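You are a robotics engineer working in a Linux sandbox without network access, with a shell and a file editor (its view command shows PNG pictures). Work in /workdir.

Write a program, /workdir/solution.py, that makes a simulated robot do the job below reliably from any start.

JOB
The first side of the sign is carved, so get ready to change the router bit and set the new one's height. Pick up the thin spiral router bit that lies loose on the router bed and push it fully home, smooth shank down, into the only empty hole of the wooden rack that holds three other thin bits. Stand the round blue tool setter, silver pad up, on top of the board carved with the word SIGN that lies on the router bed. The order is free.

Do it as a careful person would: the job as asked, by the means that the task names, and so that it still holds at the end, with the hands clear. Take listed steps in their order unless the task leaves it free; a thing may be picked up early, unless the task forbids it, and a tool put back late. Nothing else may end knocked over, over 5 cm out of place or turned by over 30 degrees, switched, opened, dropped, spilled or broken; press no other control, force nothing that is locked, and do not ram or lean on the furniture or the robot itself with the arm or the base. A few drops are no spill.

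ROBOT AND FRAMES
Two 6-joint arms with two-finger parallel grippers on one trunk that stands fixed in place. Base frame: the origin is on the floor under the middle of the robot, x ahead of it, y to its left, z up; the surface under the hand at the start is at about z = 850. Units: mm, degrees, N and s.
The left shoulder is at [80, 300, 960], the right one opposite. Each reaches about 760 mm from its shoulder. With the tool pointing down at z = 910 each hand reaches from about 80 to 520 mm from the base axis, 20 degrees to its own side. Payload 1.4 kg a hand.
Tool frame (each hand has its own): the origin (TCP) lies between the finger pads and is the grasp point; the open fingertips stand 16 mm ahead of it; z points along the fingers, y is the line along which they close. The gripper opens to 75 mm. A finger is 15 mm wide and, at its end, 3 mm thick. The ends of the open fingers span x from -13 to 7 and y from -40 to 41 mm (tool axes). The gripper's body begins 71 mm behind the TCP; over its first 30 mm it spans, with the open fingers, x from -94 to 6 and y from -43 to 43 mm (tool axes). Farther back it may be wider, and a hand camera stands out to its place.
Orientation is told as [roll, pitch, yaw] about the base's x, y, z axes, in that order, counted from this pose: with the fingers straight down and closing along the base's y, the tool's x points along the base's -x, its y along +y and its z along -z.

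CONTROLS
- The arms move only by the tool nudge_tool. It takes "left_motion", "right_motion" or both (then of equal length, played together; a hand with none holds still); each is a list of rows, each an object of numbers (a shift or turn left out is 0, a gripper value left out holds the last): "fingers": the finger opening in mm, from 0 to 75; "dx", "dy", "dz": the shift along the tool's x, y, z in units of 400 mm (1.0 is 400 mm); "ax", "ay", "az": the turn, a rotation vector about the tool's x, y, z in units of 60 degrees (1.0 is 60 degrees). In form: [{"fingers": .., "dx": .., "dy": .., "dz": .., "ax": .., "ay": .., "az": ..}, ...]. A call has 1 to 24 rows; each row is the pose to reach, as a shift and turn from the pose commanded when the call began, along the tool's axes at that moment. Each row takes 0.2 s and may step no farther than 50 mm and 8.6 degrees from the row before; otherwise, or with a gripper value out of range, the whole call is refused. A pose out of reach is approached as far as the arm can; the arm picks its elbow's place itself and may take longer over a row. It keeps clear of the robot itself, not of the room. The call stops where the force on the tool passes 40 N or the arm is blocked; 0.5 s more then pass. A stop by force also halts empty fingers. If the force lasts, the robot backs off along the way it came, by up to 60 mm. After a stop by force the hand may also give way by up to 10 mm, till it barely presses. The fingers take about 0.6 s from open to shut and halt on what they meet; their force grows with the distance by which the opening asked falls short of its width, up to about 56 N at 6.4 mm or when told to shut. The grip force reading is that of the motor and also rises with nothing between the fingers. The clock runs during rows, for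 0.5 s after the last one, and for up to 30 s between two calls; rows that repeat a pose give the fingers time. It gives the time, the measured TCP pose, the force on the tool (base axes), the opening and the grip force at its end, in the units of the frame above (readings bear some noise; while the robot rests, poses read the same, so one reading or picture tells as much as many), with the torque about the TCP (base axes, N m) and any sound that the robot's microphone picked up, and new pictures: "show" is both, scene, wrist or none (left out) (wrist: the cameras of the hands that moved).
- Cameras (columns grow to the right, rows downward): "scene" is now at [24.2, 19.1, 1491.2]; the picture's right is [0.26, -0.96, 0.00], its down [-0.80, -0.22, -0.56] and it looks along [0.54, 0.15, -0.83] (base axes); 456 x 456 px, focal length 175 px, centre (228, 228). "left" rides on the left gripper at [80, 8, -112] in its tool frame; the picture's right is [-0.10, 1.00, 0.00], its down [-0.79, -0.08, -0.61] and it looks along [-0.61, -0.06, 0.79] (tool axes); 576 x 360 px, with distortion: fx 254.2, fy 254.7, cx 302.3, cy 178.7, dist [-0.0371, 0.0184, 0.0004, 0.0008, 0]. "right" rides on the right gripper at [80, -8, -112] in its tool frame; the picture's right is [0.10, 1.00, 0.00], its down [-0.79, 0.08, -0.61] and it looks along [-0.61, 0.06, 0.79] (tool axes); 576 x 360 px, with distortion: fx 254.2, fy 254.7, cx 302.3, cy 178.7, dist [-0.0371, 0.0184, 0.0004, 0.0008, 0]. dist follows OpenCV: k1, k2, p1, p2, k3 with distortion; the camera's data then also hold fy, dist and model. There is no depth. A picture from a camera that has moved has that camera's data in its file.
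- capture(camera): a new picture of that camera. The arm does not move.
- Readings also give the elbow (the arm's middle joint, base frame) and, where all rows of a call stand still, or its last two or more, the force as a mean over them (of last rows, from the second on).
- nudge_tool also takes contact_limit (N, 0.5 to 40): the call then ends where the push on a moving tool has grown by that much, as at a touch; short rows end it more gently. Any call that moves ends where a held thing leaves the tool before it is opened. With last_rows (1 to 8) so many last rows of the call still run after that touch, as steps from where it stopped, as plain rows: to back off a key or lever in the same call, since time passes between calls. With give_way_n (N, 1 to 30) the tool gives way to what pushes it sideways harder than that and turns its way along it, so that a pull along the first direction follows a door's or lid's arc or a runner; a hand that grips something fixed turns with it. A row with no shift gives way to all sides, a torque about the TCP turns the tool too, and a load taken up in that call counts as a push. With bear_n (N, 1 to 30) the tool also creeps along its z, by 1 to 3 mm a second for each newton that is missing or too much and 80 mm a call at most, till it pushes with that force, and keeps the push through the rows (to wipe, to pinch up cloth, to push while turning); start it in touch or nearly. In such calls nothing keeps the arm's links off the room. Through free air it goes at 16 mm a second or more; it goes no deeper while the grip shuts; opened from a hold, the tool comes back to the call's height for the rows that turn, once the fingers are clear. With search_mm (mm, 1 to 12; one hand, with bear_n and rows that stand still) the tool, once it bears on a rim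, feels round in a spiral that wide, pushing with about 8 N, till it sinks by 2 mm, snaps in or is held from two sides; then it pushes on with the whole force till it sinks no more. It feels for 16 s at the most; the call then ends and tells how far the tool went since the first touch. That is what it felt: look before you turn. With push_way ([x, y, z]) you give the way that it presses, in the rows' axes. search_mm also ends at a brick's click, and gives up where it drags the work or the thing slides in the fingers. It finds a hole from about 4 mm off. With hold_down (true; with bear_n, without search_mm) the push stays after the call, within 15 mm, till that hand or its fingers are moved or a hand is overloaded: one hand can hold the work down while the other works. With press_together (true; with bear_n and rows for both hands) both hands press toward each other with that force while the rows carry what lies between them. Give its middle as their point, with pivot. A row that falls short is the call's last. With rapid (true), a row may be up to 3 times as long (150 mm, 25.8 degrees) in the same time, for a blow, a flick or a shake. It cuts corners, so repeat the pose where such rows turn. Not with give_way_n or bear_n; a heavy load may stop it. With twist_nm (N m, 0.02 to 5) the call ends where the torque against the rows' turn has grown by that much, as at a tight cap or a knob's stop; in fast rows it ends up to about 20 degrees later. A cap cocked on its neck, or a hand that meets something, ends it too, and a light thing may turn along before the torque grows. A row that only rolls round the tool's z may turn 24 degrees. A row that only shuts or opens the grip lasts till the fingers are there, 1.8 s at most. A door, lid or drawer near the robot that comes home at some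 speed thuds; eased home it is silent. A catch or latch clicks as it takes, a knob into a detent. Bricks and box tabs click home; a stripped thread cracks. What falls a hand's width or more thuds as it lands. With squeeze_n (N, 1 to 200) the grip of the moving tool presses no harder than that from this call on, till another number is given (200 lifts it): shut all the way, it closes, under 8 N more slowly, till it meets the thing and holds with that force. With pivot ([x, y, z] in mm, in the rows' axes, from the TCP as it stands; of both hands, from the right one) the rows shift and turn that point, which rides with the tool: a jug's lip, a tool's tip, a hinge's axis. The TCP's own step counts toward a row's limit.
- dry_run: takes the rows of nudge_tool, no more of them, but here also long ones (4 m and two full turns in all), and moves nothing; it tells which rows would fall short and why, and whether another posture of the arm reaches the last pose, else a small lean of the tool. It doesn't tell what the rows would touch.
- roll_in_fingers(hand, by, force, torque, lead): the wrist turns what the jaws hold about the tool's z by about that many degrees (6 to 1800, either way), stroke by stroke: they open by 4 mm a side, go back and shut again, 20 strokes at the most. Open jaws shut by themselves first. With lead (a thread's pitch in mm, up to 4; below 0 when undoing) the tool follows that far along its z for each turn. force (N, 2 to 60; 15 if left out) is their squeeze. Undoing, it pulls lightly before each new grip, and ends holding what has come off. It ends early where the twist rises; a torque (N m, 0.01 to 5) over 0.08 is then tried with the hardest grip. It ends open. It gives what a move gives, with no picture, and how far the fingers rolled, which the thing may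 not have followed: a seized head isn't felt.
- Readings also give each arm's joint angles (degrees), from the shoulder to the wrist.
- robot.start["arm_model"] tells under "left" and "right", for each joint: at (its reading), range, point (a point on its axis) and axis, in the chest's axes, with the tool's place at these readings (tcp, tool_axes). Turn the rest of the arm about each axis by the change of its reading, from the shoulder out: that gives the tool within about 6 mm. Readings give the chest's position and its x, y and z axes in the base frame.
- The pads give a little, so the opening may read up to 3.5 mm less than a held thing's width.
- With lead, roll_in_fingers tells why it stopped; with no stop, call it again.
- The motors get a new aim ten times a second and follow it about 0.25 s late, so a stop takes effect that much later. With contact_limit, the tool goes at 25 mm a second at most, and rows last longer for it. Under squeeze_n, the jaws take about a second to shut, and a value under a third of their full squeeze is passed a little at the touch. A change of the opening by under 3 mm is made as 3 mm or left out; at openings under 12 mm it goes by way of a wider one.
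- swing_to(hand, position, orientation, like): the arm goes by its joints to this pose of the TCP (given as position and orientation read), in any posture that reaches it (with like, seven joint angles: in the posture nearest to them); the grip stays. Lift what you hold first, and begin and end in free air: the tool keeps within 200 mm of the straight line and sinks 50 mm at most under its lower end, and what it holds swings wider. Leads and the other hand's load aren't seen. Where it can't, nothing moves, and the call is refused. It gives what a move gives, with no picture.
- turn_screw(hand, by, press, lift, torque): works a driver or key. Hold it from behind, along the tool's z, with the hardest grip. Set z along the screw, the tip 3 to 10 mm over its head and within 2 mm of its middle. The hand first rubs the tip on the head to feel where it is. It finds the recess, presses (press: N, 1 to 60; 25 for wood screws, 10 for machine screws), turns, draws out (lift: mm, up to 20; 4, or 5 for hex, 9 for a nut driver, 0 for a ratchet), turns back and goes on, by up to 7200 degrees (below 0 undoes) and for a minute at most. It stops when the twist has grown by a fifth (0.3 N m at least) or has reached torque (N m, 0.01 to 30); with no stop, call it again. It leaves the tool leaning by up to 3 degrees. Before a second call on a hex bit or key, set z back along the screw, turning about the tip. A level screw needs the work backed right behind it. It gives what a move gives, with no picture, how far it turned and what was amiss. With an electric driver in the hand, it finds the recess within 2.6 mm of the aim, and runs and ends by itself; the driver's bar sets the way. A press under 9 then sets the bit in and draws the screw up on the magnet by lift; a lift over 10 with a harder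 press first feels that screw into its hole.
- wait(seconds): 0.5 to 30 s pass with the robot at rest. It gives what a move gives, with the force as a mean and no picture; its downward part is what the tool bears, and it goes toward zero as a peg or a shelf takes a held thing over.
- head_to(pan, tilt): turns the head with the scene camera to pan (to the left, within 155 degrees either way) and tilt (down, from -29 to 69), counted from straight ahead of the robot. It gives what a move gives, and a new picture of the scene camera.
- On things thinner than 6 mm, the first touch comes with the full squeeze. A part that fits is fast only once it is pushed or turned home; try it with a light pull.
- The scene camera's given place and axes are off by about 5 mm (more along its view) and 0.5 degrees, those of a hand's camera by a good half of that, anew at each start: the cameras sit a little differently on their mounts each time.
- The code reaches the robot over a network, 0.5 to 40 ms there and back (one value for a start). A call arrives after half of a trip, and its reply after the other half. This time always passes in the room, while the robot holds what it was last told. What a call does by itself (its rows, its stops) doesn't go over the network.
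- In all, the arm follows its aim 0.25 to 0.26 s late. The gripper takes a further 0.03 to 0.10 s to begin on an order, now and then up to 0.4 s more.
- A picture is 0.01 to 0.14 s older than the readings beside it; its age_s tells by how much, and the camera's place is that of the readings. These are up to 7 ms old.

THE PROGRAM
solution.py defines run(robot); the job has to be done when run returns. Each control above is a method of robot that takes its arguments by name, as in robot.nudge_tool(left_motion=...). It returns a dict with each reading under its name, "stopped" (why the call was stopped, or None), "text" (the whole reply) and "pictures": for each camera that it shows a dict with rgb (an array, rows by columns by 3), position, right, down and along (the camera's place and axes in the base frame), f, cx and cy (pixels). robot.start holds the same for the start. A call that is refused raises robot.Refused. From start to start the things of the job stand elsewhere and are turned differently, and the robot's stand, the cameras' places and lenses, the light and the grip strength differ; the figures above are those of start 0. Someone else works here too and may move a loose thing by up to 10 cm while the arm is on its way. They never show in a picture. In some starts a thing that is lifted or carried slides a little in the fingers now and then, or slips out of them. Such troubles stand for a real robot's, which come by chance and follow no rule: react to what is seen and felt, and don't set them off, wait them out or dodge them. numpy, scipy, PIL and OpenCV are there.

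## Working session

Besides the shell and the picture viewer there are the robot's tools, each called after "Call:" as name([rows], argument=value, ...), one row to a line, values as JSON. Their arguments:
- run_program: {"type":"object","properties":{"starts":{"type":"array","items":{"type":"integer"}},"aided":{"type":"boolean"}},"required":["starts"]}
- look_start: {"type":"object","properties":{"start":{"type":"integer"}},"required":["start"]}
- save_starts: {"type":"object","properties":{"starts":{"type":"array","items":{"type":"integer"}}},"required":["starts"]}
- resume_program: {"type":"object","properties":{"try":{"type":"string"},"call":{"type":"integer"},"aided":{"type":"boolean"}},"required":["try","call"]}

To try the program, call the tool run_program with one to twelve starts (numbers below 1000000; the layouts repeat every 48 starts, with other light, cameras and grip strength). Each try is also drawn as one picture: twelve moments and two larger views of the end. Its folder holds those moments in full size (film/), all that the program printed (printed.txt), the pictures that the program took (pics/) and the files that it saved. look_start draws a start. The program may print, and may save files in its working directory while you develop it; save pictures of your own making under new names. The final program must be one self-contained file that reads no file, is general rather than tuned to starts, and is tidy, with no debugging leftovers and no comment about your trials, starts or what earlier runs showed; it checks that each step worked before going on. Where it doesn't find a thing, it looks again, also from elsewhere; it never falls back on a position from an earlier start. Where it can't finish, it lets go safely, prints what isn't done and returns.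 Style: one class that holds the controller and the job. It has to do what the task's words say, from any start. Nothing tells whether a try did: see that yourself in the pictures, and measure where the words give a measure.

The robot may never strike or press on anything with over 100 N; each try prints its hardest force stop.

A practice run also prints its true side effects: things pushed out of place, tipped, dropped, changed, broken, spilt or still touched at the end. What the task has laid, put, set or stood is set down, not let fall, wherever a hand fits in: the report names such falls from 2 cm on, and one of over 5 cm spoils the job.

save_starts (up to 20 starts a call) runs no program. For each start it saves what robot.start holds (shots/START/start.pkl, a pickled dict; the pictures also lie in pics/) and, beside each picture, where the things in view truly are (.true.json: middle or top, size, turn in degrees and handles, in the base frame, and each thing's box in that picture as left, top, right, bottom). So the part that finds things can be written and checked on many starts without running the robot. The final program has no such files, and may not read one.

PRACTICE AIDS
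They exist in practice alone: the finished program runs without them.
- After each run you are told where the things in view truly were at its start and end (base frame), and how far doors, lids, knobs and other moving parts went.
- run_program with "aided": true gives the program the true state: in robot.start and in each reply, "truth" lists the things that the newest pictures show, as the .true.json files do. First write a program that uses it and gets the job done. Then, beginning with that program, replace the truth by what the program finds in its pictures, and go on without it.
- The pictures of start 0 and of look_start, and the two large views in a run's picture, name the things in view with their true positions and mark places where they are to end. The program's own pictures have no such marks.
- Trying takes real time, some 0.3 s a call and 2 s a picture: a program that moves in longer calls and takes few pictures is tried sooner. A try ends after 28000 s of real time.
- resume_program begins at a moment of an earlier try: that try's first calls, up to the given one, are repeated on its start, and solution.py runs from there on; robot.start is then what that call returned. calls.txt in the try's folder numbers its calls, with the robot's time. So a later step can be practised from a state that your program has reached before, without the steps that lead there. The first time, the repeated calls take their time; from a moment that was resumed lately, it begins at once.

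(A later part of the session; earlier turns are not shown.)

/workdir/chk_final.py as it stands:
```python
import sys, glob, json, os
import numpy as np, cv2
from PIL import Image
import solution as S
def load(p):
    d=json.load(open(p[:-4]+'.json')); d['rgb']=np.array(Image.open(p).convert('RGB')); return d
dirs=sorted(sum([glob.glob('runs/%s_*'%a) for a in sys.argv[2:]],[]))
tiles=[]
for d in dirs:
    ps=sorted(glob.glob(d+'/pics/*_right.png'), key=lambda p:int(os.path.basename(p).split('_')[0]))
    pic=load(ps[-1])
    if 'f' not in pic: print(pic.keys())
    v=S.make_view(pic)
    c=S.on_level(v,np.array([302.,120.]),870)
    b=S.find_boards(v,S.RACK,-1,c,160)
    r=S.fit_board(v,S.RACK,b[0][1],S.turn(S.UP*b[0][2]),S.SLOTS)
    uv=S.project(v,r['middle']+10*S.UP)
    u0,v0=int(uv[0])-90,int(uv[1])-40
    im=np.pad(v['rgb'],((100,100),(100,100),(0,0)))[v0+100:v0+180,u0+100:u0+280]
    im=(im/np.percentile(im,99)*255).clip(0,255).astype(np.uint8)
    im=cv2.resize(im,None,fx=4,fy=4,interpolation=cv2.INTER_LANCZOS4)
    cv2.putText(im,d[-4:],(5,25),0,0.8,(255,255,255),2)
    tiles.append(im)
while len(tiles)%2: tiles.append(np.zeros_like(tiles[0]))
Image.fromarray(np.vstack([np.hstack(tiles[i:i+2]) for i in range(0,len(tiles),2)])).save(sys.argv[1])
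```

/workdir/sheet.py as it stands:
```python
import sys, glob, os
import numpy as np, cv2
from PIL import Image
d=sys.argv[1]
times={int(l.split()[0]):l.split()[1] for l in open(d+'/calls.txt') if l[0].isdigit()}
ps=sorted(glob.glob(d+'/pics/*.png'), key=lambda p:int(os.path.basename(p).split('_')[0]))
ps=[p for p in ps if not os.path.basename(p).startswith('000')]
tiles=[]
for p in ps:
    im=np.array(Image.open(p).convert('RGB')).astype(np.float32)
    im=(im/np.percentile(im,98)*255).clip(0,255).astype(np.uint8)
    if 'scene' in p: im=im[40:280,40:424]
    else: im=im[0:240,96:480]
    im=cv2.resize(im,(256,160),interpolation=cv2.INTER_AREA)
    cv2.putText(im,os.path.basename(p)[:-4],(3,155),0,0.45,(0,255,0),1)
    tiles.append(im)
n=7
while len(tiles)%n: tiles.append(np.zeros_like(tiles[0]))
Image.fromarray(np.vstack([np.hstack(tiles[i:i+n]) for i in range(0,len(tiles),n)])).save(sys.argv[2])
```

Call:
run_program(starts=[1038,1039,1040,1041,1042,1043,1044,1045,1046,1047,1048,1049])

```text
start 1038: the program ran to its end; ended at 629 s after 594 calls; force stops 0; side effects: none; picture: runs/067_start1038/film.png
truly, at the start (base frame, mm): spiral router bit middle [469.0, -180.0, 852.0], turned 90.0 degrees; front bit rack hole top [480.0, -278.0, 854.0], turned 180.0 degrees; tool setter middle [504.0, 187.0, 858.0], turned -14.0 degrees; carved sign middle [449.0, 417.0, 856.0], turned 49.0 degrees; engraving router bit middle [480.0, -306.0, 873.0], turned 180.0 degrees; bit rack middle [480.0, -320.0, 860.0], turned 180.0 degrees; ball-nose router bit middle [480.0, -334.0, 873.0], turned 180.0 degrees; tool setter pad middle [504.0, 187.0, 868.0], slid to -0.0 (shut 0.0, open 3.0); forward jog key middle [620.0, -453.0, 903.0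], slid to -0.0 (shut 0.0, open 3.0); left jog key middle [645.0, -426.0, 903.0], slid to -0.0 (shut 0.0, open 3.0); locating pin middle [610.0, -125.0, 876.0], turned -90.0 degrees; collet spanner middle [673.0, -348.0, 852.0], turned 0.0 degrees; hold-down clamp middle [661.0, 171.0, 860.0], turned 91.0 degrees; down jog key middle [616.0, -508.0, 903.0], slid to -0.0 (shut 0.0, open 3.0); locating pin middle [640.0, -125.0, 876.0], turned -90.0 degrees; right jog key middle [645.0, -480.0, 903.0], slid to -0.0 (shut 0.0, open 3.0)
truly, at the end (base frame, mm): spiral router bit middle [478.0, -290.0, 873.0], turned -174.0 degrees; front bit rack hole top [478.0, -290.0, 854.0], turned -177.0 degrees; tool setter middle [457.0, 411.0, 870.0], turned 19.0 degrees; carved sign middle [449.0, 417.0, 856.0], turned 49.0 degrees; engraving router bit middle [479.0, -318.0, 873.0], turned -177.0 degrees; ball-nose router bit middle [481.0, -346.0, 873.0], turned -177.0 degrees; fine router bit middle [482.0, -374.0, 873.0], turned -177.0 degrees; bit rack middle [480.0, -332.0, 860.0], turned -177.0 degrees; tool setter pad middle [457.0, 411.0, 880.0], slid to -0.0 (shut 0.0, open 3.0); down jog key middle [616.0, -508.0, 903.0], slid to -0.0 (shut 0.0, open 3.0); collet spanner middle [673.0, -348.0, 852.0], turned 0.0 degrees; locating pin middle [610.0, -125.0, 876.0], turned -90.0 degrees; locating pin middle [640.0, -125.0, 876.0], turned -90.0 degrees; program dial middle [635.0, -565.0, 909.0], turned to 180.0 degrees (shut 0.0, open 180.0); pin block middle [655.0, -125.0, 860.0], turned -90.0 degrees; marker pen middle [744.0, -228.0, 859.0], turned -84.0 degrees
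truly, parts that move: tool setter pad slides from 0 (shut) to 3 (open) mm: -0 at the start, -0 to -0 on the way, -0 at the end; forward jog key slides from 0 (shut) to 3 (open) mm: -0 at the start, -0 to -0 on the way, -0 at the end; left jog key slides from 0 (shut) to 3 (open) mm: -0 at the start, -0 to -0 on the way, -0 at the end; down jog key slides from 0 (shut) to 3 (open) mm: -0 at the start, -0 to -0 on the way, -0 at the end; right jog key slides from 0 (shut) to 3 (open) mm: -0 at the start, -0 to -0 on the way, -0 at the end; up jog key slides from 0 (shut) to 3 (open) mm: -0 at the start, -0 to -0 on the way, -0 at the end; program dial turns from 0 (shut) to 180 (open) degrees: 180 at the start, 180 to 180 on the way, 180 at the end; pause key slides from 0 (shut) to 3 (open) mm: -0 at the start, -0 to -0 on the way, -0 at the end

start 1039: the program ran to its end; ended at 284 s after 259 calls; force stops 0; side effects: none; picture: runs/067_start1039/film.png
truly, at the start (base frame, mm): front bit rack hole top [530.0, -328.0, 854.0], turned 180.0 degrees; tool setter middle [508.0, 84.0, 858.0], turned 122.0 degrees; carved sign middle [547.0, 388.0, 856.0], turned -126.0 degrees; bit rack middle [530.0, -370.0, 860.0], turned 180.0 degrees; tool setter pad middle [508.0, 84.0, 868.0], slid to -0.0 (shut 0.0, open 3.0); pin block middle [705.0, -175.0, 860.0], turned -90.0 degrees; collet spanner middle [723.0, -398.0, 852.0], turned 0.0 degrees; wing nut middle [709.0, 121.0, 876.0], turned -90.0 degrees; hold-down clamp middle [711.0, 121.0, 860.0], turned 91.0 degrees; clamp bolt middle [709.0, 121.0, 863.0], turned -90.0 degrees; down jog key middle [666.0, -558.0, 903.0], slid to -0.0 (shut 0.0, open 3.0); marker pen middle [794.0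, -278.0, 859.0], turned -84.0 degrees
truly, at the end (base frame, mm): spiral router bit middle [531.0, -329.0, 873.0], turned 176.0 degrees; front bit rack hole top [530.0, -329.0, 854.0], turned -180.0 degrees; tool setter middle [536.0, 393.0, 870.0], turned 162.0 degrees; carved sign middle [547.0, 388.0, 856.0], turned -126.0 degrees; engraving router bit middle [530.0, -357.0, 873.0], turned -180.0 degrees; ball-nose router bit middle [530.0, -385.0, 873.0], turned -180.0 degrees; bit rack middle [530.0, -371.0, 860.0], turned -180.0 degrees; fine router bit middle [530.0, -413.0, 873.0], turned -180.0 degrees; tool setter pad middle [536.0, 393.0, 880.0], slid to -0.0 (shut 0.0, open 3.0); left jog key middle [695.0, -476.0, 903.0], slid to -0.0 (shut 0.0, open 3.0); collet spanner middle [723.0, -398.0, 852.0], turned 0.0 degrees; down jog key middle [666.0, -558.0, 903.0], slid to -0.0 (shut 0.0, open 3.0); locating pin middle [660.0, -175.0, 876.0], turned -90.0 degrees; locating pin middle [690.0, -175.0, 876.0], turned -90.0 degrees; home key middle [749.0, -503.0, 903.0], slid to -0.0 (shut 0.0, open 3.0); pin block middle [705.0, -175.0, 860.0], turned -90.0 degrees
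truly, parts that move: tool setter pad slides from 0 (shut) to 3 (open) mm: -0 at the start, -0 to -0 on the way, -0 at the end; down jog key slides from 0 (shut) to 3 (open) mm: -0 at the start, -0 to -0 on the way, -0 at the end; home key slides from 0 (shut) to 3 (open) mm: -0 at the start, -0 to -0 on the way, -0 at the end; program dial turns from 0 (shut) to 180 (open) degrees: 180 at the start, 180 to 180 on the way, 180 at the end; pause key slides from 0 (shut) to 3 (open) mm: -0 at the start, -0 to -0 on the way, -0 at the end; start key slides from 0 (shut) to 3 (open) mm: -0 at the start, -0 to -0 on the way, -0 at the end; power switch turns from 0 (shut) to 90 (open) degrees: 0 at the start, 0 to 0 on the way, 0 at the end; emergency stop button slides from 0 (shut) to 8 (open) mm: 0 at the start, 0 to 0 on the way, 0 at the end

start 1040: the program ran to its end; ended at 275 s after 241 calls; force stops 0; side effects: none; picture: runs/067_start1040/film.png
truly, at the start (base frame, mm): spiral router bit middle [469.0, -130.0, 852.0], turned 90.0 degrees; front bit rack hole top [480.0, -228.0, 854.0], turned 180.0 degrees; tool setter middle [484.0, 201.0, 858.0], turned 108.0 degrees; carved sign middle [424.0, 441.0, 856.0], turned 34.0 degrees; fine router bit middle [480.0, -312.0, 873.0], turned 180.0 degrees; ball-nose router bit middle [480.0, -284.0, 873.0], turned 180.0 degrees; bit rack middle [480.0, -270.0, 860.0], turned 180.0 degrees; engraving router bit middle [480.0, -256.0, 873.0], turned 180.0 degrees; tool setter pad middle [484.0, 201.0, 868.0], slid to -0.0 (shut 0.0, open 3.0); down jog key middle [616.0, -458.0, 903.0], slid to -0.0 (shut 0.0, open 3.0); wing nut middle [659.0, 221.0, 876.0], turned -90.0 degrees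; hold-down clamp middle [661.0, 221.0, 860.0], turned 91.0 degrees; right jog key middle [645.0, -430.0, 903.0], slid to -0.0 (shut 0.0, open 3.0); collet spanner middle [673.0, -298.0, 852.0], turned 0.0 degrees; locating pin middle [610.0, -75.0, 876.0], turned -90.0 degrees; up jog key middle [672.0, -458.0, 903.0], slid to -0.0 (shut 0.0, open 3.0)
truly, at the end (base frame, mm): spiral router bit middle [483.0, -228.0, 873.0], turned -124.0 degrees; front bit rack hole top [482.0, -228.0, 854.0], turned 179.0 degrees; tool setter middle [431.0, 427.0, 870.0], turned 142.0 degrees; carved sign middle [424.0, 441.0, 856.0], turned 34.0 degrees; engraving router bit middle [482.0, -256.0, 873.0], turned 179.0 degrees; ball-nose router bit middle [481.0, -284.0, 873.0], turned 179.0 degrees; fine router bit middle [481.0, -312.0, 873.0], turned 179.0 degrees; tool setter pad middle [431.0, 427.0, 880.0], slid to -0.0 (shut 0.0, open 3.0); bit rack middle [482.0, -270.0, 860.0], turned 179.0 degrees; forward jog key middle [620.0, -403.0, 903.0], slid to -0.0 (shut 0.0, open 3.0); down jog key middle [616.0, -458.0, 903.0], slid to -0.0 (shut 0.0, open 3.0); right jog key middle [645.0, -430.0, 903.0], slid to -0.0 (shut 0.0, open 3.0); collet spanner middle [673.0, -298.0, 852.0], turned 0.0 degrees; locating pin middle [610.0, -75.0, 876.0], turned -90.0 degrees; up jog key middle [672.0, -458.0, 903.0], slid to -0.0 (shut 0.0, open 3.0); pin block middle [655.0, -75.0, 860.0], turned -90.0 degrees
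truly, parts that move: tool setter pad slides from 0 (shut) to 3 (open) mm: -0 at the start, -0 to -0 on the way, -0 at the end; down jog key slides from 0 (shut) to 3 (open) mm: -0 at the start, -0 to -0 on the way, -0 at the end; right jog key slides from 0 (shut) to 3 (open) mm: -0 at the start, -0 to -0 on the way, -0 at the end; up jog key slides from 0 (shut) to 3 (open) mm: -0 at the start, -0 to -0 on the way, -0 at the end; program dial turns from 0 (shut) to 180 (open) degrees: 180 at the start, 180 to 180 on the way, 180 at the end; forward jog key slides from 0 (shut) to 3 (open) mm: -0 at the start, -0 to -0 on the way, -0 at the end; back jog key slides from 0 (shut) to 3 (open) mm: -0 at the start, -0 to -0 on the way, -0 at the end; home key slides from 0 (shut) to 3 (open) mm: -0 at the start, -0 to -0 on the way, -0 at the end

start 1041: the program ran to its end; ended at 421 s after 378 calls; force stops 0; side effects: none; picture: runs/067_start1041/film.png
truly, at the start (base frame, mm): spiral router bit middle [469.0, -180.0, 852.0], turned 90.0 degrees; front bit rack hole top [480.0, -278.0, 854.0], turned 180.0 degrees; tool setter middle [346.0, 100.0, 858.0], turned 113.0 degrees; carved sign middle [469.0, 393.0, 856.0], turned 16.0 degrees; engraving router bit middle [480.0, -306.0, 873.0], turned 180.0 degrees; bit rack middle [480.0, -320.0, 860.0], turned 180.0 degrees; ball-nose router bit middle [480.0, -334.0, 873.0], turned 180.0 degrees; tool setter pad middle [346.0, 100.0, 868.0], slid to -0.0 (shut 0.0, open 3.0); forward jog key middle [620.0, -453.0, 903.0], slid to -0.0 (shut 0.0, open 3.0); locating pin middle [610.0, -125.0, 876.0], turned -90.0 degrees; collet spanner middle [673.0, -348.0, 852.0], turned 0.0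 degrees; hold-down clamp middle [661.0, 171.0, 860.0], turned 91.0 degrees; locating pin middle [640.0, -125.0, 876.0], turned -90.0 degrees; down jog key middle [616.0, -508.0, 903.0], slid to -0.0 (shut 0.0, open 3.0); right jog key middle [645.0, -480.0, 903.0], slid to -0.0 (shut 0.0, open 3.0); back jog key middle [670.0, -453.0, 903.0], slid to -0.0 (shut 0.0, open 3.0)
truly, at the end (base frame, mm): spiral router bit middle [480.0, -282.0, 873.0], turned 136.0 degrees; front bit rack hole top [480.0, -282.0, 854.0], turned -179.0 degrees; tool setter middle [477.0, 381.0, 870.0], turned 162.0 degrees; carved sign middle [469.0, 393.0, 856.0], turned 16.0 degrees; engraving router bit middle [480.0, -310.0, 873.0], turned -179.0 degrees; ball-nose router bit middle [480.0, -338.0, 873.0], turned -179.0 degrees; fine router bit middle [480.0, -366.0, 873.0], turned -179.0 degrees; bit rack middle [480.0, -324.0, 860.0], turned -179.0 degrees; tool setter pad middle [477.0, 381.0, 880.0], slid to -0.0 (shut 0.0, open 3.0); collet spanner middle [673.0, -348.0, 852.0], turned 0.0 degrees; down jog key middle [616.0, -508.0, 903.0], slid to -0.0 (shut 0.0, open 3.0); locating pin middle [610.0, -125.0, 876.0], turned -90.0 degrees; locating pin middle [640.0, -125.0, 876.0], turned -90.0 degrees; pin block middle [655.0, -125.0, 860.0], turned -90.0 degrees; locating pin middle [670.0, -125.0, 876.0], turned -90.0 degrees; program dial middle [635.0, -565.0, 909.0], turned to 180.0 degrees (shut 0.0, open 180.0)
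truly, parts that move: tool setter pad slides from 0 (shut) to 3 (open) mm: -0 at the start, -0 to -0 on the way, -0 at the end; forward jog key slides from 0 (shut) to 3 (open) mm: -0 at the start, -0 to -0 on the way, -0 at the end; down jog key slides from 0 (shut) to 3 (open) mm: -0 at the start, -0 to -0 on the way, -0 at the end; right jog key slides from 0 (shut) to 3 (open) mm: -0 at the start, -0 to -0 on the way, -0 at the end; back jog key slides from 0 (shut) to 3 (open) mm: -0 at the start, -0 to -0 on the way, -0 at the end; left jog key slides from 0 (shut) to 3 (open) mm: -0 at the start, -0 to -0 on the way, -0 at the end; home key slides from 0 (shut) to 3 (open) mm: -0 at the start, -0 to -0 on the way, -0 at the end; up jog key slides from 0 (shut) to 3 (open) mm: -0 at the start, -0 to -0 on the way, -0 at the end

start 1042: the program ran to its end; ended at 341 s after 311 calls; force stops 0; side effects: none; picture: runs/067_start1042/film.png
truly, at the start (base frame, mm): spiral router bit middle [619.0, -130.0, 852.0], turned 90.0 degrees; front bit rack hole top [630.0, -228.0, 854.0], turned 180.0 degrees; tool setter middle [512.0, 120.0, 858.0], turned 145.0 degrees; carved sign middle [589.0, 368.0, 856.0], turned 57.0 degrees; tool setter pad middle [512.0, 120.0, 868.0], slid to -0.0 (shut 0.0, open 3.0); bit rack middle [630.0, -270.0, 860.0], turned 180.0 degrees; hold-down clamp middle [811.0, 221.0, 860.0], turned 91.0 degrees; collet spanner middle [823.0, -298.0, 852.0], turned 0.0 degrees; program dial middle [785.0, -515.0, 909.0], turned to 180.0 degrees (shut 0.0, open 180.0)
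truly, at the end (base frame, mm): spiral router bit middle [630.0, -229.0, 873.0], turned -166.0 degrees; front bit rack hole top [630.0, -229.0, 854.0], turned -180.0 degrees; tool setter middle [601.0, 360.0, 870.0], turned 177.0 degrees; carved sign middle [589.0, 368.0, 856.0], turned 57.0 degrees; engraving router bit middle [630.0, -257.0, 873.0], turned -180.0 degrees; ball-nose router bit middle [630.0, -285.0, 873.0], turned -180.0 degrees; fine router bit middle [630.0, -313.0, 873.0], turned -180.0 degrees; bit rack middle [630.0, -271.0, 860.0], turned -180.0 degrees; tool setter pad middle [601.0, 360.0, 880.0], slid to -0.0 (shut 0.0, open 3.0); forward jog key middle [770.0, -403.0, 903.0], slid to -0.0 (shut 0.0, open 3.0); down jog key middle [766.0, -458.0, 903.0], slid to -0.0 (shut 0.0, open 3.0); right jog key middle [795.0, -430.0, 903.0], slid to -0.0 (shut 0.0, open 3.0); collet spanner middle [823.0, -298.0, 852.0], turned 0.0 degrees; back jog key middle [820.0, -403.0, 903.0], slid to -0.0 (shut 0.0, open 3.0); locating pin middle [760.0, -75.0, 876.0], turned -90.0 degrees; locating pin middle [790.0, -75.0, 876.0], turned -90.0 degrees
truly, parts that move: tool setter pad slides from 0 (shut) to 3 (open) mm: -0 at the start, -0 to -0 on the way, -0 at the end; program dial turns from 0 (shut) to 180 (open) degrees: 180 at the start, 180 to 180 on the way, 180 at the end; pause key slides from 0 (shut) to 3 (open) mm: -0 at the start, -0 to -0 on the way, -0 at the end; power switch turns from 0 (shut) to 90 (open) degrees: 0 at the start, 0 to 0 on the way, 0 at the end; start key slides from 0 (shut) to 3 (open) mm: -0 at the start, -0 to -0 on the way, -0 at the end; emergency stop button slides from 0 (shut) to 8 (open) mm: 0 at the start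, 0 to 0 on the way, 0 at the end; forward jog key slides from 0 (shut) to 3 (open) mm: -0 at the start, -0 to -0 on the way, -0 at the end; down jog key slides from 0 (shut) to 3 (open) mm: -0 at the start, -0 to -0 on the way, -0 at the end

start 1043: the program ran to its end; ended at 318 s after 291 calls; force stops 0; side effects: none; picture: runs/067_start1043/film.png
truly, at the start (base frame, mm): tool setter middle [557.0, 124.0, 858.0], turned -19.0 degrees; carved sign middle [586.0, 388.0, 856.0], turned -26.0 degrees; bit rack middle [530.0, -370.0, 860.0], turned 180.0 degrees; tool setter pad middle [557.0, 124.0, 868.0], slid to -0.0 (shut 0.0, open 3.0); pin block middle [705.0, -175.0, 860.0], turned -90.0 degrees; collet spanner middle [723.0, -398.0, 852.0], turned 0.0 degrees; locating pin middle [720.0, -175.0, 876.0], turned -90.0 degrees; wing nut middle [709.0, 121.0, 876.0], turned -90.0 degrees; hold-down clamp middle [711.0, 121.0, 860.0], turned 91.0 degrees; marker pen middle [794.0, -278.0, 859.0], turned -84.0 degrees
truly, at the end (base frame, mm): spiral router bit middle [529.0, -330.0, 873.0], turned 175.0 degrees; front bit rack hole top [528.0, -330.0, 854.0], turned -179.0 degrees; tool setter middle [585.0, 378.0, 870.0], turned 10.0 degrees; carved sign middle [586.0, 388.0, 856.0], turned -26.0 degrees; engraving router bit middle [529.0, -358.0, 873.0], turned -179.0 degrees; ball-nose router bit middle [529.0, -386.0, 873.0], turned -179.0 degrees; bit rack middle [529.0, -372.0, 860.0], turned -179.0 degrees; fine router bit middle [530.0, -414.0, 873.0], turned -179.0 degrees; tool setter pad middle [585.0, 378.0, 880.0], slid to -0.0 (shut 0.0, open 3.0); left jog key middle [695.0, -476.0, 903.0], slid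 to -0.0 (shut 0.0, open 3.0); collet spanner middle [723.0, -398.0, 852.0], turned 0.0 degrees; locating pin middle [660.0, -175.0, 876.0], turned -90.0 degrees; locating pin middle [690.0, -175.0, 876.0], turned -90.0 degrees; home key middle [749.0, -503.0, 903.0], slid to -0.0 (shut 0.0, open 3.0); pin block middle [705.0, -175.0, 860.0], turned -90.0 degrees; locating pin middle [720.0, -175.0, 876.0], turned -90.0 degrees
truly, parts that move: tool setter pad slides from 0 (shut) to 3 (open) mm: -0 at the start, -0 to -0 on the way, -0 at the end; forward jog key slides from 0 (shut) to 3 (open) mm: -0 at the start, -0 to -0 on the way, -0 at the end; left jog key slides from 0 (shut) to 3 (open) mm: -0 at the start, -0 to -0 on the way, -0 at the end; down jog key slides from 0 (shut) to 3 (open) mm: -0 at the start, -0 to -0 on the way, -0 at the end; right jog key slides from 0 (shut) to 3 (open) mm: -0 at the start, -0 to -0 on the way, -0 at the end; back jog key slides from 0 (shut) to 3 (open) mm: -0 at the start, -0 to -0 on the way, -0 at the end; home key slides from 0 (shut) to 3 (open) mm: -0 at the start, -0 to -0 on the way, -0 at the end; up jog key slides from 0 (shut) to 3 (open) mm: -0 at the start, -0 to -0 on the way, -0 at the end

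start 1044: the program ran to its end; ended at 325 s after 290 calls; force stops 0; side effects: none; picture: runs/067_start1044/film.png
truly, at the start (base frame, mm): spiral router bit middle [469.0, -180.0, 852.0], turned 90.0 degrees; front bit rack hole top [480.0, -278.0, 854.0], turned 180.0 degrees; tool setter middle [519.0, 26.0, 858.0], turned -42.0 degrees; carved sign middle [564.0, 365.0, 856.0], turned -84.0 degrees; engraving router bit middle [480.0, -306.0, 873.0], turned 180.0 degrees; bit rack middle [480.0, -320.0, 860.0], turned 180.0 degrees; ball-nose router bit middle [480.0, -334.0, 873.0], turned 180.0 degrees; forward jog key middle [620.0, -453.0, 903.0], slid to -0.0 (shut 0.0, open 3.0); locating pin middle [610.0, -125.0, 876.0], turned -90.0 degrees; left jog key middle [645.0, -426.0, 903.0], slid to -0.0 (shut 0.0, open 3.0); collet spanner middle [673.0, -348.0, 852.0], turned 0.0 degrees; hold-down clamp middle [661.0, 171.0, 860.0], turned 91.0 degrees; locating pin middle [640.0, -125.0, 876.0], turned -90.0 degrees; tool setter pad middle [519.0, 26.0, 868.0], slid to -0.0 (shut 0.0, open 3.0); down jog key middle [616.0, -508.0, 903.0], slid to -0.0 (shut 0.0, open 3.0); right jog key middle [645.0, -480.0, 903.0], slid to -0.0 (shut 0.0, open 3.0)
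truly, at the end (base frame, mm): spiral router bit middle [480.0, -279.0, 873.0], turned -178.0 degrees; front bit rack hole top [479.0, -279.0, 854.0], turned -179.0 degrees; tool setter middle [554.0, 362.0, 870.0], turned -3.0 degrees; carved sign middle [564.0, 367.0, 856.0], turned -84.0 degrees; engraving router bit middle [480.0, -307.0, 873.0], turned -179.0 degrees; ball-nose router bit middle [480.0, -335.0, 873.0], turned -179.0 degrees; fine router bit middle [480.0, -363.0, 873.0], turned -179.0 degrees; bit rack middle [480.0, -321.0, 860.0], turned -179.0 degrees; tool setter pad middle [554.0, 362.0, 880.0], slid to -0.0 (shut 0.0, open 3.0); down jog key middle [616.0, -508.0, 903.0], slid to -0.0 (shut 0.0, open 3.0); collet spanner middle [673.0, -348.0, 852.0], turned 0.0 degrees; locating pin middle [610.0, -125.0, 876.0], turned -90.0 degrees; wing nut middle [659.0, 171.0, 876.0], turned -90.0 degrees; locating pin middle [640.0, -125.0, 876.0], turned -90.0 degrees; hold-down clamp middle [661.0, 171.0, 860.0], turned 91.0 degrees; clamp bolt middle [659.0, 171.0, 863.0], turned -90.0 degrees
truly, parts that move: forward jog key slides from 0 (shut) to 3 (open) mm: -0 at the start, -0 to -0 on the way, -0 at the end; left jog key slides from 0 (shut) to 3 (open) mm: -0 at the start, -0 to -0 on the way, -0 at the end; tool setter pad slides from 0 (shut) to 3 (open) mm: -0 at the start, -0 to -0 on the way, -0 at the end; down jog key slides from 0 (shut) to 3 (open) mm: -0 at the start, -0 to -0 on the way, -0 at the end; right jog key slides from 0 (shut) to 3 (open) mm: -0 at the start, -0 to -0 on the way, -0 at the end; back jog key slides from 0 (shut) to 3 (open) mm: -0 at the start, -0 to -0 on the way, -0 at the end; up jog key slides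 from 0 (shut) to 3 (open) mm: -0 at the start, -0 to -0 on the way, -0 at the end; program dial turns from 0 (shut) to 180 (open) degrees: 180 at the start, 180 to 180 on the way, 180 at the end

start 1045: the program ran to its end; ended at 261 s after 225 calls; force stops 0; side effects: none; picture: runs/067_start1045/film.png
truly, at the start (base frame, mm): front bit rack hole top [530.0, -328.0, 854.0], turned 180.0 degrees; tool setter middle [407.0, 20.0, 858.0], turned 94.0 degrees; carved sign middle [514.0, 364.0, 856.0], turned -143.0 degrees; bit rack middle [530.0, -370.0, 860.0], turned 180.0 degrees; tool setter pad middle [407.0, 20.0, 868.0], slid to -0.0 (shut 0.0, open 3.0); pin block middle [705.0, -175.0, 860.0], turned -90.0 degrees; forward jog key middle [670.0, -503.0, 903.0], slid to -0.0 (shut 0.0, open 3.0); collet spanner middle [723.0, -398.0, 852.0], turned 0.0 degrees; left jog key middle [695.0, -476.0, 903.0], slid to -0.0 (shut 0.0, open 3.0); wing nut middle [709.0, 121.0, 876.0], turned -90.0 degrees; hold-down clamp middle [711.0, 121.0, 860.0], turned 91.0 degrees; clamp bolt middle [709.0, 121.0, 863.0], turned -90.0 degrees; down jog key middle [666.0, -558.0, 903.0], slid to -0.0 (shut 0.0, open 3.0); right jog key middle [695.0, -530.0, 903.0], slid to -0.0 (shut 0.0, open 3.0); locating pin middle [750.0, -175.0, 876.0], turned -90.0 degrees; back jog key middle [720.0, -503.0, 903.0], slid to -0.0 (shut 0.0, open 3.0)
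truly, at the end (base frame, mm): spiral router bit middle [531.0, -329.0, 873.0], turned -141.0 degrees; front bit rack hole top [531.0, -329.0, 854.0], turned 180.0 degrees; tool setter middle [508.0, 367.0, 870.0], turned 144.0 degrees; carved sign middle [514.0, 364.0, 856.0], turned -143.0 degrees; engraving router bit middle [531.0, -357.0, 873.0], turned 180.0 degrees; ball-nose router bit middle [531.0, -385.0, 873.0], turned 180.0 degrees; fine router bit middle [531.0, -413.0, 873.0], turned 180.0 degrees; bit rack middle [531.0, -371.0, 860.0], turned 180.0 degrees; tool setter pad middle [508.0, 367.0, 880.0], slid to -0.0 (shut 0.0, open 3.0); left jog key middle [695.0, -476.0, 903.0], slid to -0.0 (shut 0.0, open 3.0); collet spanner middle [723.0, -398.0, 852.0], turned 0.0 degrees; down jog key middle [666.0, -558.0, 903.0], slid to -0.0 (shut 0.0, open 3.0); back jog key middle [720.0, -503.0, 903.0], slid to -0.0 (shut 0.0, open 3.0); locating pin middle [660.0, -175.0, 876.0], turned -90.0 degrees; locating pin middle [690.0, -175.0, 876.0], turned -90.0 degrees; home key middle [749.0, -503.0, 903.0], slid to -0.0 (shut 0.0, open 3.0)
truly, parts that move: tool setter pad slides from 0 (shut) to 3 (open) mm: -0 at the start, -0 to -0 on the way, -0 at the end; forward jog key slides from 0 (shut) to 3 (open) mm: -0 at the start, -0 to -0 on the way, -0 at the end; left jog key slides from 0 (shut) to 3 (open) mm: -0 at the start, -0 to -0 on the way, -0 at the end; down jog key slides from 0 (shut) to 3 (open) mm: -0 at the start, -0 to -0 on the way, -0 at the end; right jog key slides from 0 (shut) to 3 (open) mm: -0 at the start, -0 to -0 on the way, -0 at the end; back jog key slides from 0 (shut) to 3 (open) mm: -0 at the start, -0 to -0 on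 the way, -0 at the end; home key slides from 0 (shut) to 3 (open) mm: -0 at the start, -0 to -0 on the way, -0 at the end; up jog key slides from 0 (shut) to 3 (open) mm: -0 at the start, -0 to -0 on the way, -0 at the end

start 1046: the program ran to its end; ended at 354 s after 314 calls; force stops 0; side effects: none; picture: runs/067_start1046/film.png
truly, at the start (base frame, mm): front bit rack hole top [530.0, -278.0, 854.0], turned 180.0 degrees; tool setter middle [509.0, 18.0, 858.0], turned -82.0 degrees; carved sign middle [561.0, 361.0, 856.0], turned -178.0 degrees; bit rack middle [530.0, -320.0, 860.0], turned 180.0 degrees; tool setter pad middle [509.0, 18.0, 868.0], slid to -0.0 (shut 0.0, open 3.0); forward jog key middle [670.0, -453.0, 903.0], slid to -0.0 (shut 0.0, open 3.0); locating pin middle [660.0, -125.0, 876.0], turned -90.0 degrees; collet spanner middle [723.0, -348.0, 852.0], turned 0.0 degrees; wing nut middle [709.0, 171.0, 876.0], turned -90.0 degrees; hold-down clamp middle [711.0, 171.0, 860.0], turned 91.0 degrees; locating pin middle [690.0, -125.0, 876.0], turned -90.0 degrees; down jog key middle [666.0, -508.0, 903.0], slid to -0.0 (shut 0.0, open 3.0); pin block middle [705.0, -125.0, 860.0], turned -90.0 degrees; program dial middle [685.0, -565.0, 909.0], turned to 180.0 degrees (shut 0.0, open 180.0); marker pen middle [794.0, -228.0, 859.0], turned -84.0 degrees
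truly, at the end (base frame, mm): spiral router bit middle [532.0, -279.0, 873.0], turned -178.0 degrees; front bit rack hole top [531.0, -279.0, 854.0], turned 180.0 degrees; tool setter middle [564.0, 371.0, 870.0], turned -46.0 degrees; carved sign middle [561.0, 361.0, 856.0], turned -178.0 degrees; engraving router bit middle [531.0, -307.0, 873.0], turned 180.0 degrees; ball-nose router bit middle [531.0, -335.0, 873.0], turned 180.0 degrees; fine router bit middle [530.0, -363.0, 873.0], turned 180.0 degrees; bit rack middle [531.0, -321.0, 860.0], turned 180.0 degrees; tool setter pad middle [564.0, 371.0, 880.0], slid to -0.0 (shut 0.0, open 3.0); collet spanner middle [723.0, -348.0, 852.0], turned 0.0 degrees; down jog key middle [666.0, -508.0, 903.0], slid to -0.0 (shut 0.0, open 3.0); locating pin middle [660.0, -125.0, 876.0], turned -90.0 degrees; locating pin middle [690.0, -125.0, 876.0], turned -90.0 degrees; pin block middle [705.0, -125.0, 860.0], turned -90.0 degrees; wing nut middle [709.0, 171.0, 876.0], turned -90.0 degrees; program dial middle [685.0, -565.0, 909.0], turned to 180.0 degrees (shut 0.0, open 180.0)
truly, parts that move: tool setter pad slides from 0 (shut) to 3 (open) mm: -0 at the start, -0 to -0 on the way, -0 at the end; forward jog key slides from 0 (shut) to 3 (open) mm: -0 at the start, -0 to -0 on the way, -0 at the end; down jog key slides from 0 (shut) to 3 (open) mm: -0 at the start, -0 to -0 on the way, -0 at the end; program dial turns from 0 (shut) to 180 (open) degrees: 180 at the start, 180 to 180 on the way, 180 at the end; power switch turns from 0 (shut) to 90 (open) degrees: 0 at the start, 0 to 0 on the way, 0 at the end; emergency stop button slides from 0 (shut) to 8 (open) mm: 0 at the start, 0 to 0 on the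 way, 0 at the end; left jog key slides from 0 (shut) to 3 (open) mm: -0 at the start, -0 to -0 on the way, -0 at the end; back jog key slides from 0 (shut) to 3 (open) mm: -0 at the start, -0 to -0 on the way, -0 at the end

start 1047: the program ran to its end; ended at 377 s after 337 calls; force stops 0; side effects: none; picture: runs/067_start1047/film.png
truly, at the start (base frame, mm): spiral router bit middle [419.0, -230.0, 852.0], turned 90.0 degrees; front bit rack hole top [430.0, -328.0, 854.0], turned 180.0 degrees; tool setter middle [342.0, 134.0, 858.0], turned -67.0 degrees; carved sign middle [421.0, 388.0, 856.0], turned -116.0 degrees; bit rack middle [430.0, -370.0, 860.0], turned 180.0 degrees; ball-nose router bit middle [430.0, -384.0, 873.0], turned 180.0 degrees; fine router bit middle [430.0, -412.0, 873.0], turned 180.0 degrees; tool setter pad middle [342.0, 134.0, 868.0], slid to -0.0 (shut 0.0, open 3.0); pin block middle [605.0, -175.0, 860.0], turned -90.0 degrees; collet spanner middle [623.0, -398.0, 852.0], turned 0.0 degrees; left jog key middle [595.0, -476.0, 903.0], slid to -0.0 (shut 0.0, open 3.0); forward jog key middle [570.0, -503.0, 903.0], slid to -0.0 (shut 0.0, open 3.0); wing nut middle [609.0, 121.0, 876.0], turned -90.0 degrees; hold-down clamp middle [611.0, 121.0, 860.0], turned 91.0 degrees; clamp bolt middle [609.0, 121.0, 863.0], turned -90.0 degrees; marker pen middle [694.0, -278.0, 859.0], turned -84.0 degrees
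truly, at the end (base frame, mm): spiral router bit middle [432.0, -329.0, 873.0], turned -139.0 degrees; front bit rack hole top [431.0, -329.0, 854.0], turned 180.0 degrees; tool setter middle [415.0, 389.0, 870.0], turned -18.0 degrees; carved sign middle [420.0, 388.0, 856.0], turned -116.0 degrees; engraving router bit middle [431.0, -357.0, 873.0], turned 180.0 degrees; ball-nose router bit middle [431.0, -385.0, 873.0], turned 180.0 degrees; tool setter pad middle [415.0, 389.0, 880.0], slid to -0.0 (shut 0.0, open 3.0); fine router bit middle [431.0, -413.0, 873.0], turned 180.0 degrees; bit rack middle [431.0, -371.0, 860.0], turned 180.0 degrees; left jog key middle [595.0, -476.0, 903.0], slid to -0.0 (shut 0.0, open 3.0); collet spanner middle [623.0, -398.0, 852.0], turned 0.0 degrees; down jog key middle [566.0, -558.0, 903.0], slid to -0.0 (shut 0.0, open 3.0); locating pin middle [560.0, -175.0, 876.0], turned -90.0 degrees; locating pin middle [590.0, -175.0, 876.0], turned -90.0 degrees; home key middle [649.0, -503.0, 903.0], slid to -0.0 (shut 0.0, open 3.0); pin block middle [605.0, -175.0, 860.0], turned -90.0 degrees
truly, parts that move: tool setter pad slides from 0 (shut) to 3 (open) mm: -0 at the start, -0 to -0 on the way, -0 at the end; left jog key slides from 0 (shut) to 3 (open) mm: -0 at the start, -0 to -0 on the way, -0 at the end; forward jog key slides from 0 (shut) to 3 (open) mm: -0 at the start, -0 to -0 on the way, -0 at the end; back jog key slides from 0 (shut) to 3 (open) mm: -0 at the start, -0 to -0 on the way, -0 at the end; right jog key slides from 0 (shut) to 3 (open) mm: -0 at the start, -0 to -0 on the way, -0 at the end; down jog key slides from 0 (shut) to 3 (open) mm: -0 at the start, -0 to -0 on the way, -0 at the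 end; home key slides from 0 (shut) to 3 (open) mm: -0 at the start, -0 to -0 on the way, -0 at the end; program dial turns from 0 (shut) to 180 (open) degrees: 180 at the start, 180 to 180 on the way, 180 at the end

start 1048: the program ran to its end; ended at 295 s after 270 calls; force stops 0; side effects: none; picture: runs/067_start1048/film.png
truly, at the start (base frame, mm): front bit rack hole top [530.0, -228.0, 854.0], turned 180.0 degrees; tool setter middle [484.0, 131.0, 858.0], turned -150.0 degrees; carved sign middle [497.0, 337.0, 856.0], turned -58.0 degrees; ball-nose router bit middle [530.0, -284.0, 873.0], turned 180.0 degrees; bit rack middle [530.0, -270.0, 860.0], turned 180.0 degrees; engraving router bit middle [530.0, -256.0, 873.0], turned 180.0 degrees; tool setter pad middle [484.0, 131.0, 868.0], slid to -0.0 (shut 0.0, open 3.0); hold-down clamp middle [711.0, 221.0, 860.0], turned 91.0 degrees; collet spanner middle [723.0, -298.0, 852.0], turned 0.0 degrees; locating pin middle [660.0, -75.0, 876.0], turned -90.0 degrees; locating pin middle [690.0, -75.0, 876.0], turned -90.0 degrees; pin block middle [705.0, -75.0, 860.0], turned -90.0 degrees; marker pen middle [794.0, -178.0, 859.0], turned -84.0 degrees
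truly, at the end (base frame, mm): spiral router bit middle [532.0, -229.0, 873.0], turned -172.0 degrees; front bit rack hole top [531.0, -229.0, 854.0], turned 180.0 degrees; tool setter middle [492.0, 332.0, 870.0], turned -123.0 degrees; carved sign middle [497.0, 337.0, 856.0], turned -58.0 degrees; engraving router bit middle [531.0, -257.0, 873.0], turned 180.0 degrees; ball-nose router bit middle [531.0, -285.0, 873.0], turned 180.0 degrees; fine router bit middle [531.0, -313.0, 873.0], turned 180.0 degrees; bit rack middle [531.0, -271.0, 860.0], turned 180.0 degrees; tool setter pad middle [492.0, 332.0, 880.0], slid to -0.0 (shut 0.0, open 3.0); forward jog key middle [670.0, -403.0, 903.0], slid to -0.0 (shut 0.0, open 3.0); collet spanner middle [723.0, -298.0, 852.0], turned 0.0 degrees; down jog key middle [666.0, -458.0, 903.0], slid to -0.0 (shut 0.0, open 3.0); right jog key middle [695.0, -430.0, 903.0], slid to -0.0 (shut 0.0, open 3.0); locating pin middle [660.0, -75.0, 876.0], turned -90.0 degrees; locating pin middle [690.0, -75.0, 876.0], turned -90.0 degrees; up jog key middle [722.0, -458.0, 903.0], slid to -0.0 (shut 0.0, open 3.0)
truly, parts that move: tool setter pad slides from 0 (shut) to 3 (open) mm: -0 at the start, -0 to -0 on the way, -0 at the end; home key slides from 0 (shut) to 3 (open) mm: -0 at the start, -0 to -0 on the way, -0 at the end; program dial turns from 0 (shut) to 180 (open) degrees: 180 at the start, 180 to 180 on the way, 180 at the end; pause key slides from 0 (shut) to 3 (open) mm: -0 at the start, -0 to -0 on the way, -0 at the end; forward jog key slides from 0 (shut) to 3 (open) mm: -0 at the start, -0 to -0 on the way, -0 at the end; right jog key slides from 0 (shut) to 3 (open) mm: -0 at the start, -0 to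 -0 on the way, -0 at the end; down jog key slides from 0 (shut) to 3 (open) mm: -0 at the start, -0 to -0 on the way, -0 at the end; up jog key slides from 0 (shut) to 3 (open) mm: -0 at the start, -0 to -0 on the way, -0 at the end

start 1049: the program ran to its end; ended at 558 s after 508 calls; force stops 0; side effects: none; picture: runs/067_start1049/film.png
truly, at the start (base frame, mm): front bit rack hole top [530.0, -228.0, 854.0], turned 180.0 degrees; tool setter middle [596.0, 159.0, 858.0], turned 80.0 degrees; carved sign middle [470.0, 467.0, 856.0], turned -71.0 degrees; bit rack middle [530.0, -270.0, 860.0], turned 180.0 degrees; engraving router bit middle [530.0, -256.0, 873.0], turned 180.0 degrees; tool setter pad middle [596.0, 159.0, 868.0], slid to -0.0 (shut 0.0, open 3.0); forward jog key middle [670.0, -403.0, 903.0], slid to -0.0 (shut 0.0, open 3.0); down jog key middle [666.0, -458.0, 903.0], slid to -0.0 (shut 0.0, open 3.0); wing nut middle [709.0, 221.0, 876.0], turned -90.0 degrees; hold-down clamp middle [711.0, 221.0, 860.0], turned 91.0 degrees; right jog key middle [695.0, -430.0, 903.0], slid to -0.0 (shut 0.0, open 3.0); collet spanner middle [723.0, -298.0, 852.0], turned 0.0 degrees; locating pin middle [660.0, -75.0, 876.0], turned -90.0 degrees; program dial middle [685.0, -515.0, 909.0], turned to 180.0 degrees (shut 0.0, open 180.0); up jog key middle [722.0, -458.0, 903.0], slid to -0.0 (shut 0.0, open 3.0); locating pin middle [690.0, -75.0, 876.0], turned -90.0 degrees
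truly, at the end (base frame, mm): spiral router bit middle [526.0, -233.0, 873.0], turned -123.0 degrees; front bit rack hole top [526.0, -233.0, 854.0], turned -177.0 degrees; tool setter middle [462.0, 455.0, 870.0], turned 118.0 degrees; carved sign middle [470.0, 467.0, 856.0], turned -71.0 degrees; engraving router bit middle [527.0, -261.0, 873.0], turned -177.0 degrees; ball-nose router bit middle [529.0, -289.0, 873.0], turned -177.0 degrees; tool setter pad middle [462.0, 455.0, 880.0], slid to -0.0 (shut 0.0, open 3.0); fine router bit middle [530.0, -317.0, 873.0], turned -177.0 degrees; bit rack middle [528.0, -275.0, 860.0], turned -177.0 degrees; forward jog key middle [670.0, -403.0, 903.0], slid to -0.0 (shut 0.0, open 3.0); left jog key middle [695.0, -376.0, 903.0], slid to -0.0 (shut 0.0, open 3.0); down jog key middle [666.0, -458.0, 903.0], slid to -0.0 (shut 0.0, open 3.0); right jog key middle [695.0, -430.0, 903.0], slid to -0.0 (shut 0.0, open 3.0); back jog key middle [720.0, -403.0, 903.0], slid to -0.0 (shut 0.0, open 3.0); collet spanner middle [723.0, -298.0, 852.0], turned 0.0 degrees; locating pin middle [660.0, -75.0, 876.0], turned -90.0 degrees
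truly, parts that move: tool setter pad slides from 0 (shut) to 3 (open) mm: -0 at the start, -0 to -0 on the way, -0 at the end; forward jog key slides from 0 (shut) to 3 (open) mm: -0 at the start, -0 to -0 on the way, -0 at the end; down jog key slides from 0 (shut) to 3 (open) mm: -0 at the start, -0 to -0 on the way, -0 at the end; right jog key slides from 0 (shut) to 3 (open) mm: -0 at the start, -0 to -0 on the way, -0 at the end; program dial turns from 0 (shut) to 180 (open) degrees: 180 at the start, 180 to 180 on the way, 180 at the end; up jog key slides from 0 (shut) to 3 (open) mm: -0 at the start, -0 to -0 on the way, -0 at the end; home key slides from 0 (shut) to 3 (open) mm: -0 at the start, -0 to -0 on the way, -0 at the end; left jog key slides from 0 (shut) to 3 (open) mm: -0 at the start, -0 to -0 on the way, -0 at the end
```

```bash
cd /workdir && cmp solution.py old/final_4.py && cmp solution.py runs/067_start1049/solution.py && echo same; for d in runs/067_start*; do echo $d scenes $(ls $d/pics/*_scene.png | wc -l) left $(ls $d/pics/*_left.png | wc -l) right $(ls $d/pics/*_right.png | wc -l) printed $(wc -c < $d/printed.txt); done; python3 chk_end.py chk_b.png 067; python3 chk_final.py chk_f.png 067; python3 sheet.py runs/067_start1038 s1.png; python3 sheet.py runs/067_start1049 s2.png
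```

```text
same
runs/067_start1038 scenes 3 left 7 right 42 printed 0
runs/067_start1039 scenes 3 left 7 right 23 printed 0
runs/067_start1040 scenes 3 left 8 right 20 printed 0
runs/067_start1041 scenes 3 left 7 right 28 printed 0
runs/067_start1042 scenes 3 left 8 right 22 printed 0
runs/067_start1043 scenes 3 left 7 right 24 printed 0
runs/067_start1044 scenes 3 left 7 right 22 printed 0
runs/067_start1045 scenes 3 left 9 right 18 printed 0
runs/067_start1046 scenes 4 left 11 right 21 printed 0
runs/067_start1047 scenes 6 left 23 right 19 printed 0
runs/067_start1048 scenes 3 left 9 right 20 printed 0
runs/067_start1049 scenes 3 left 7 right 35 printed 0
```

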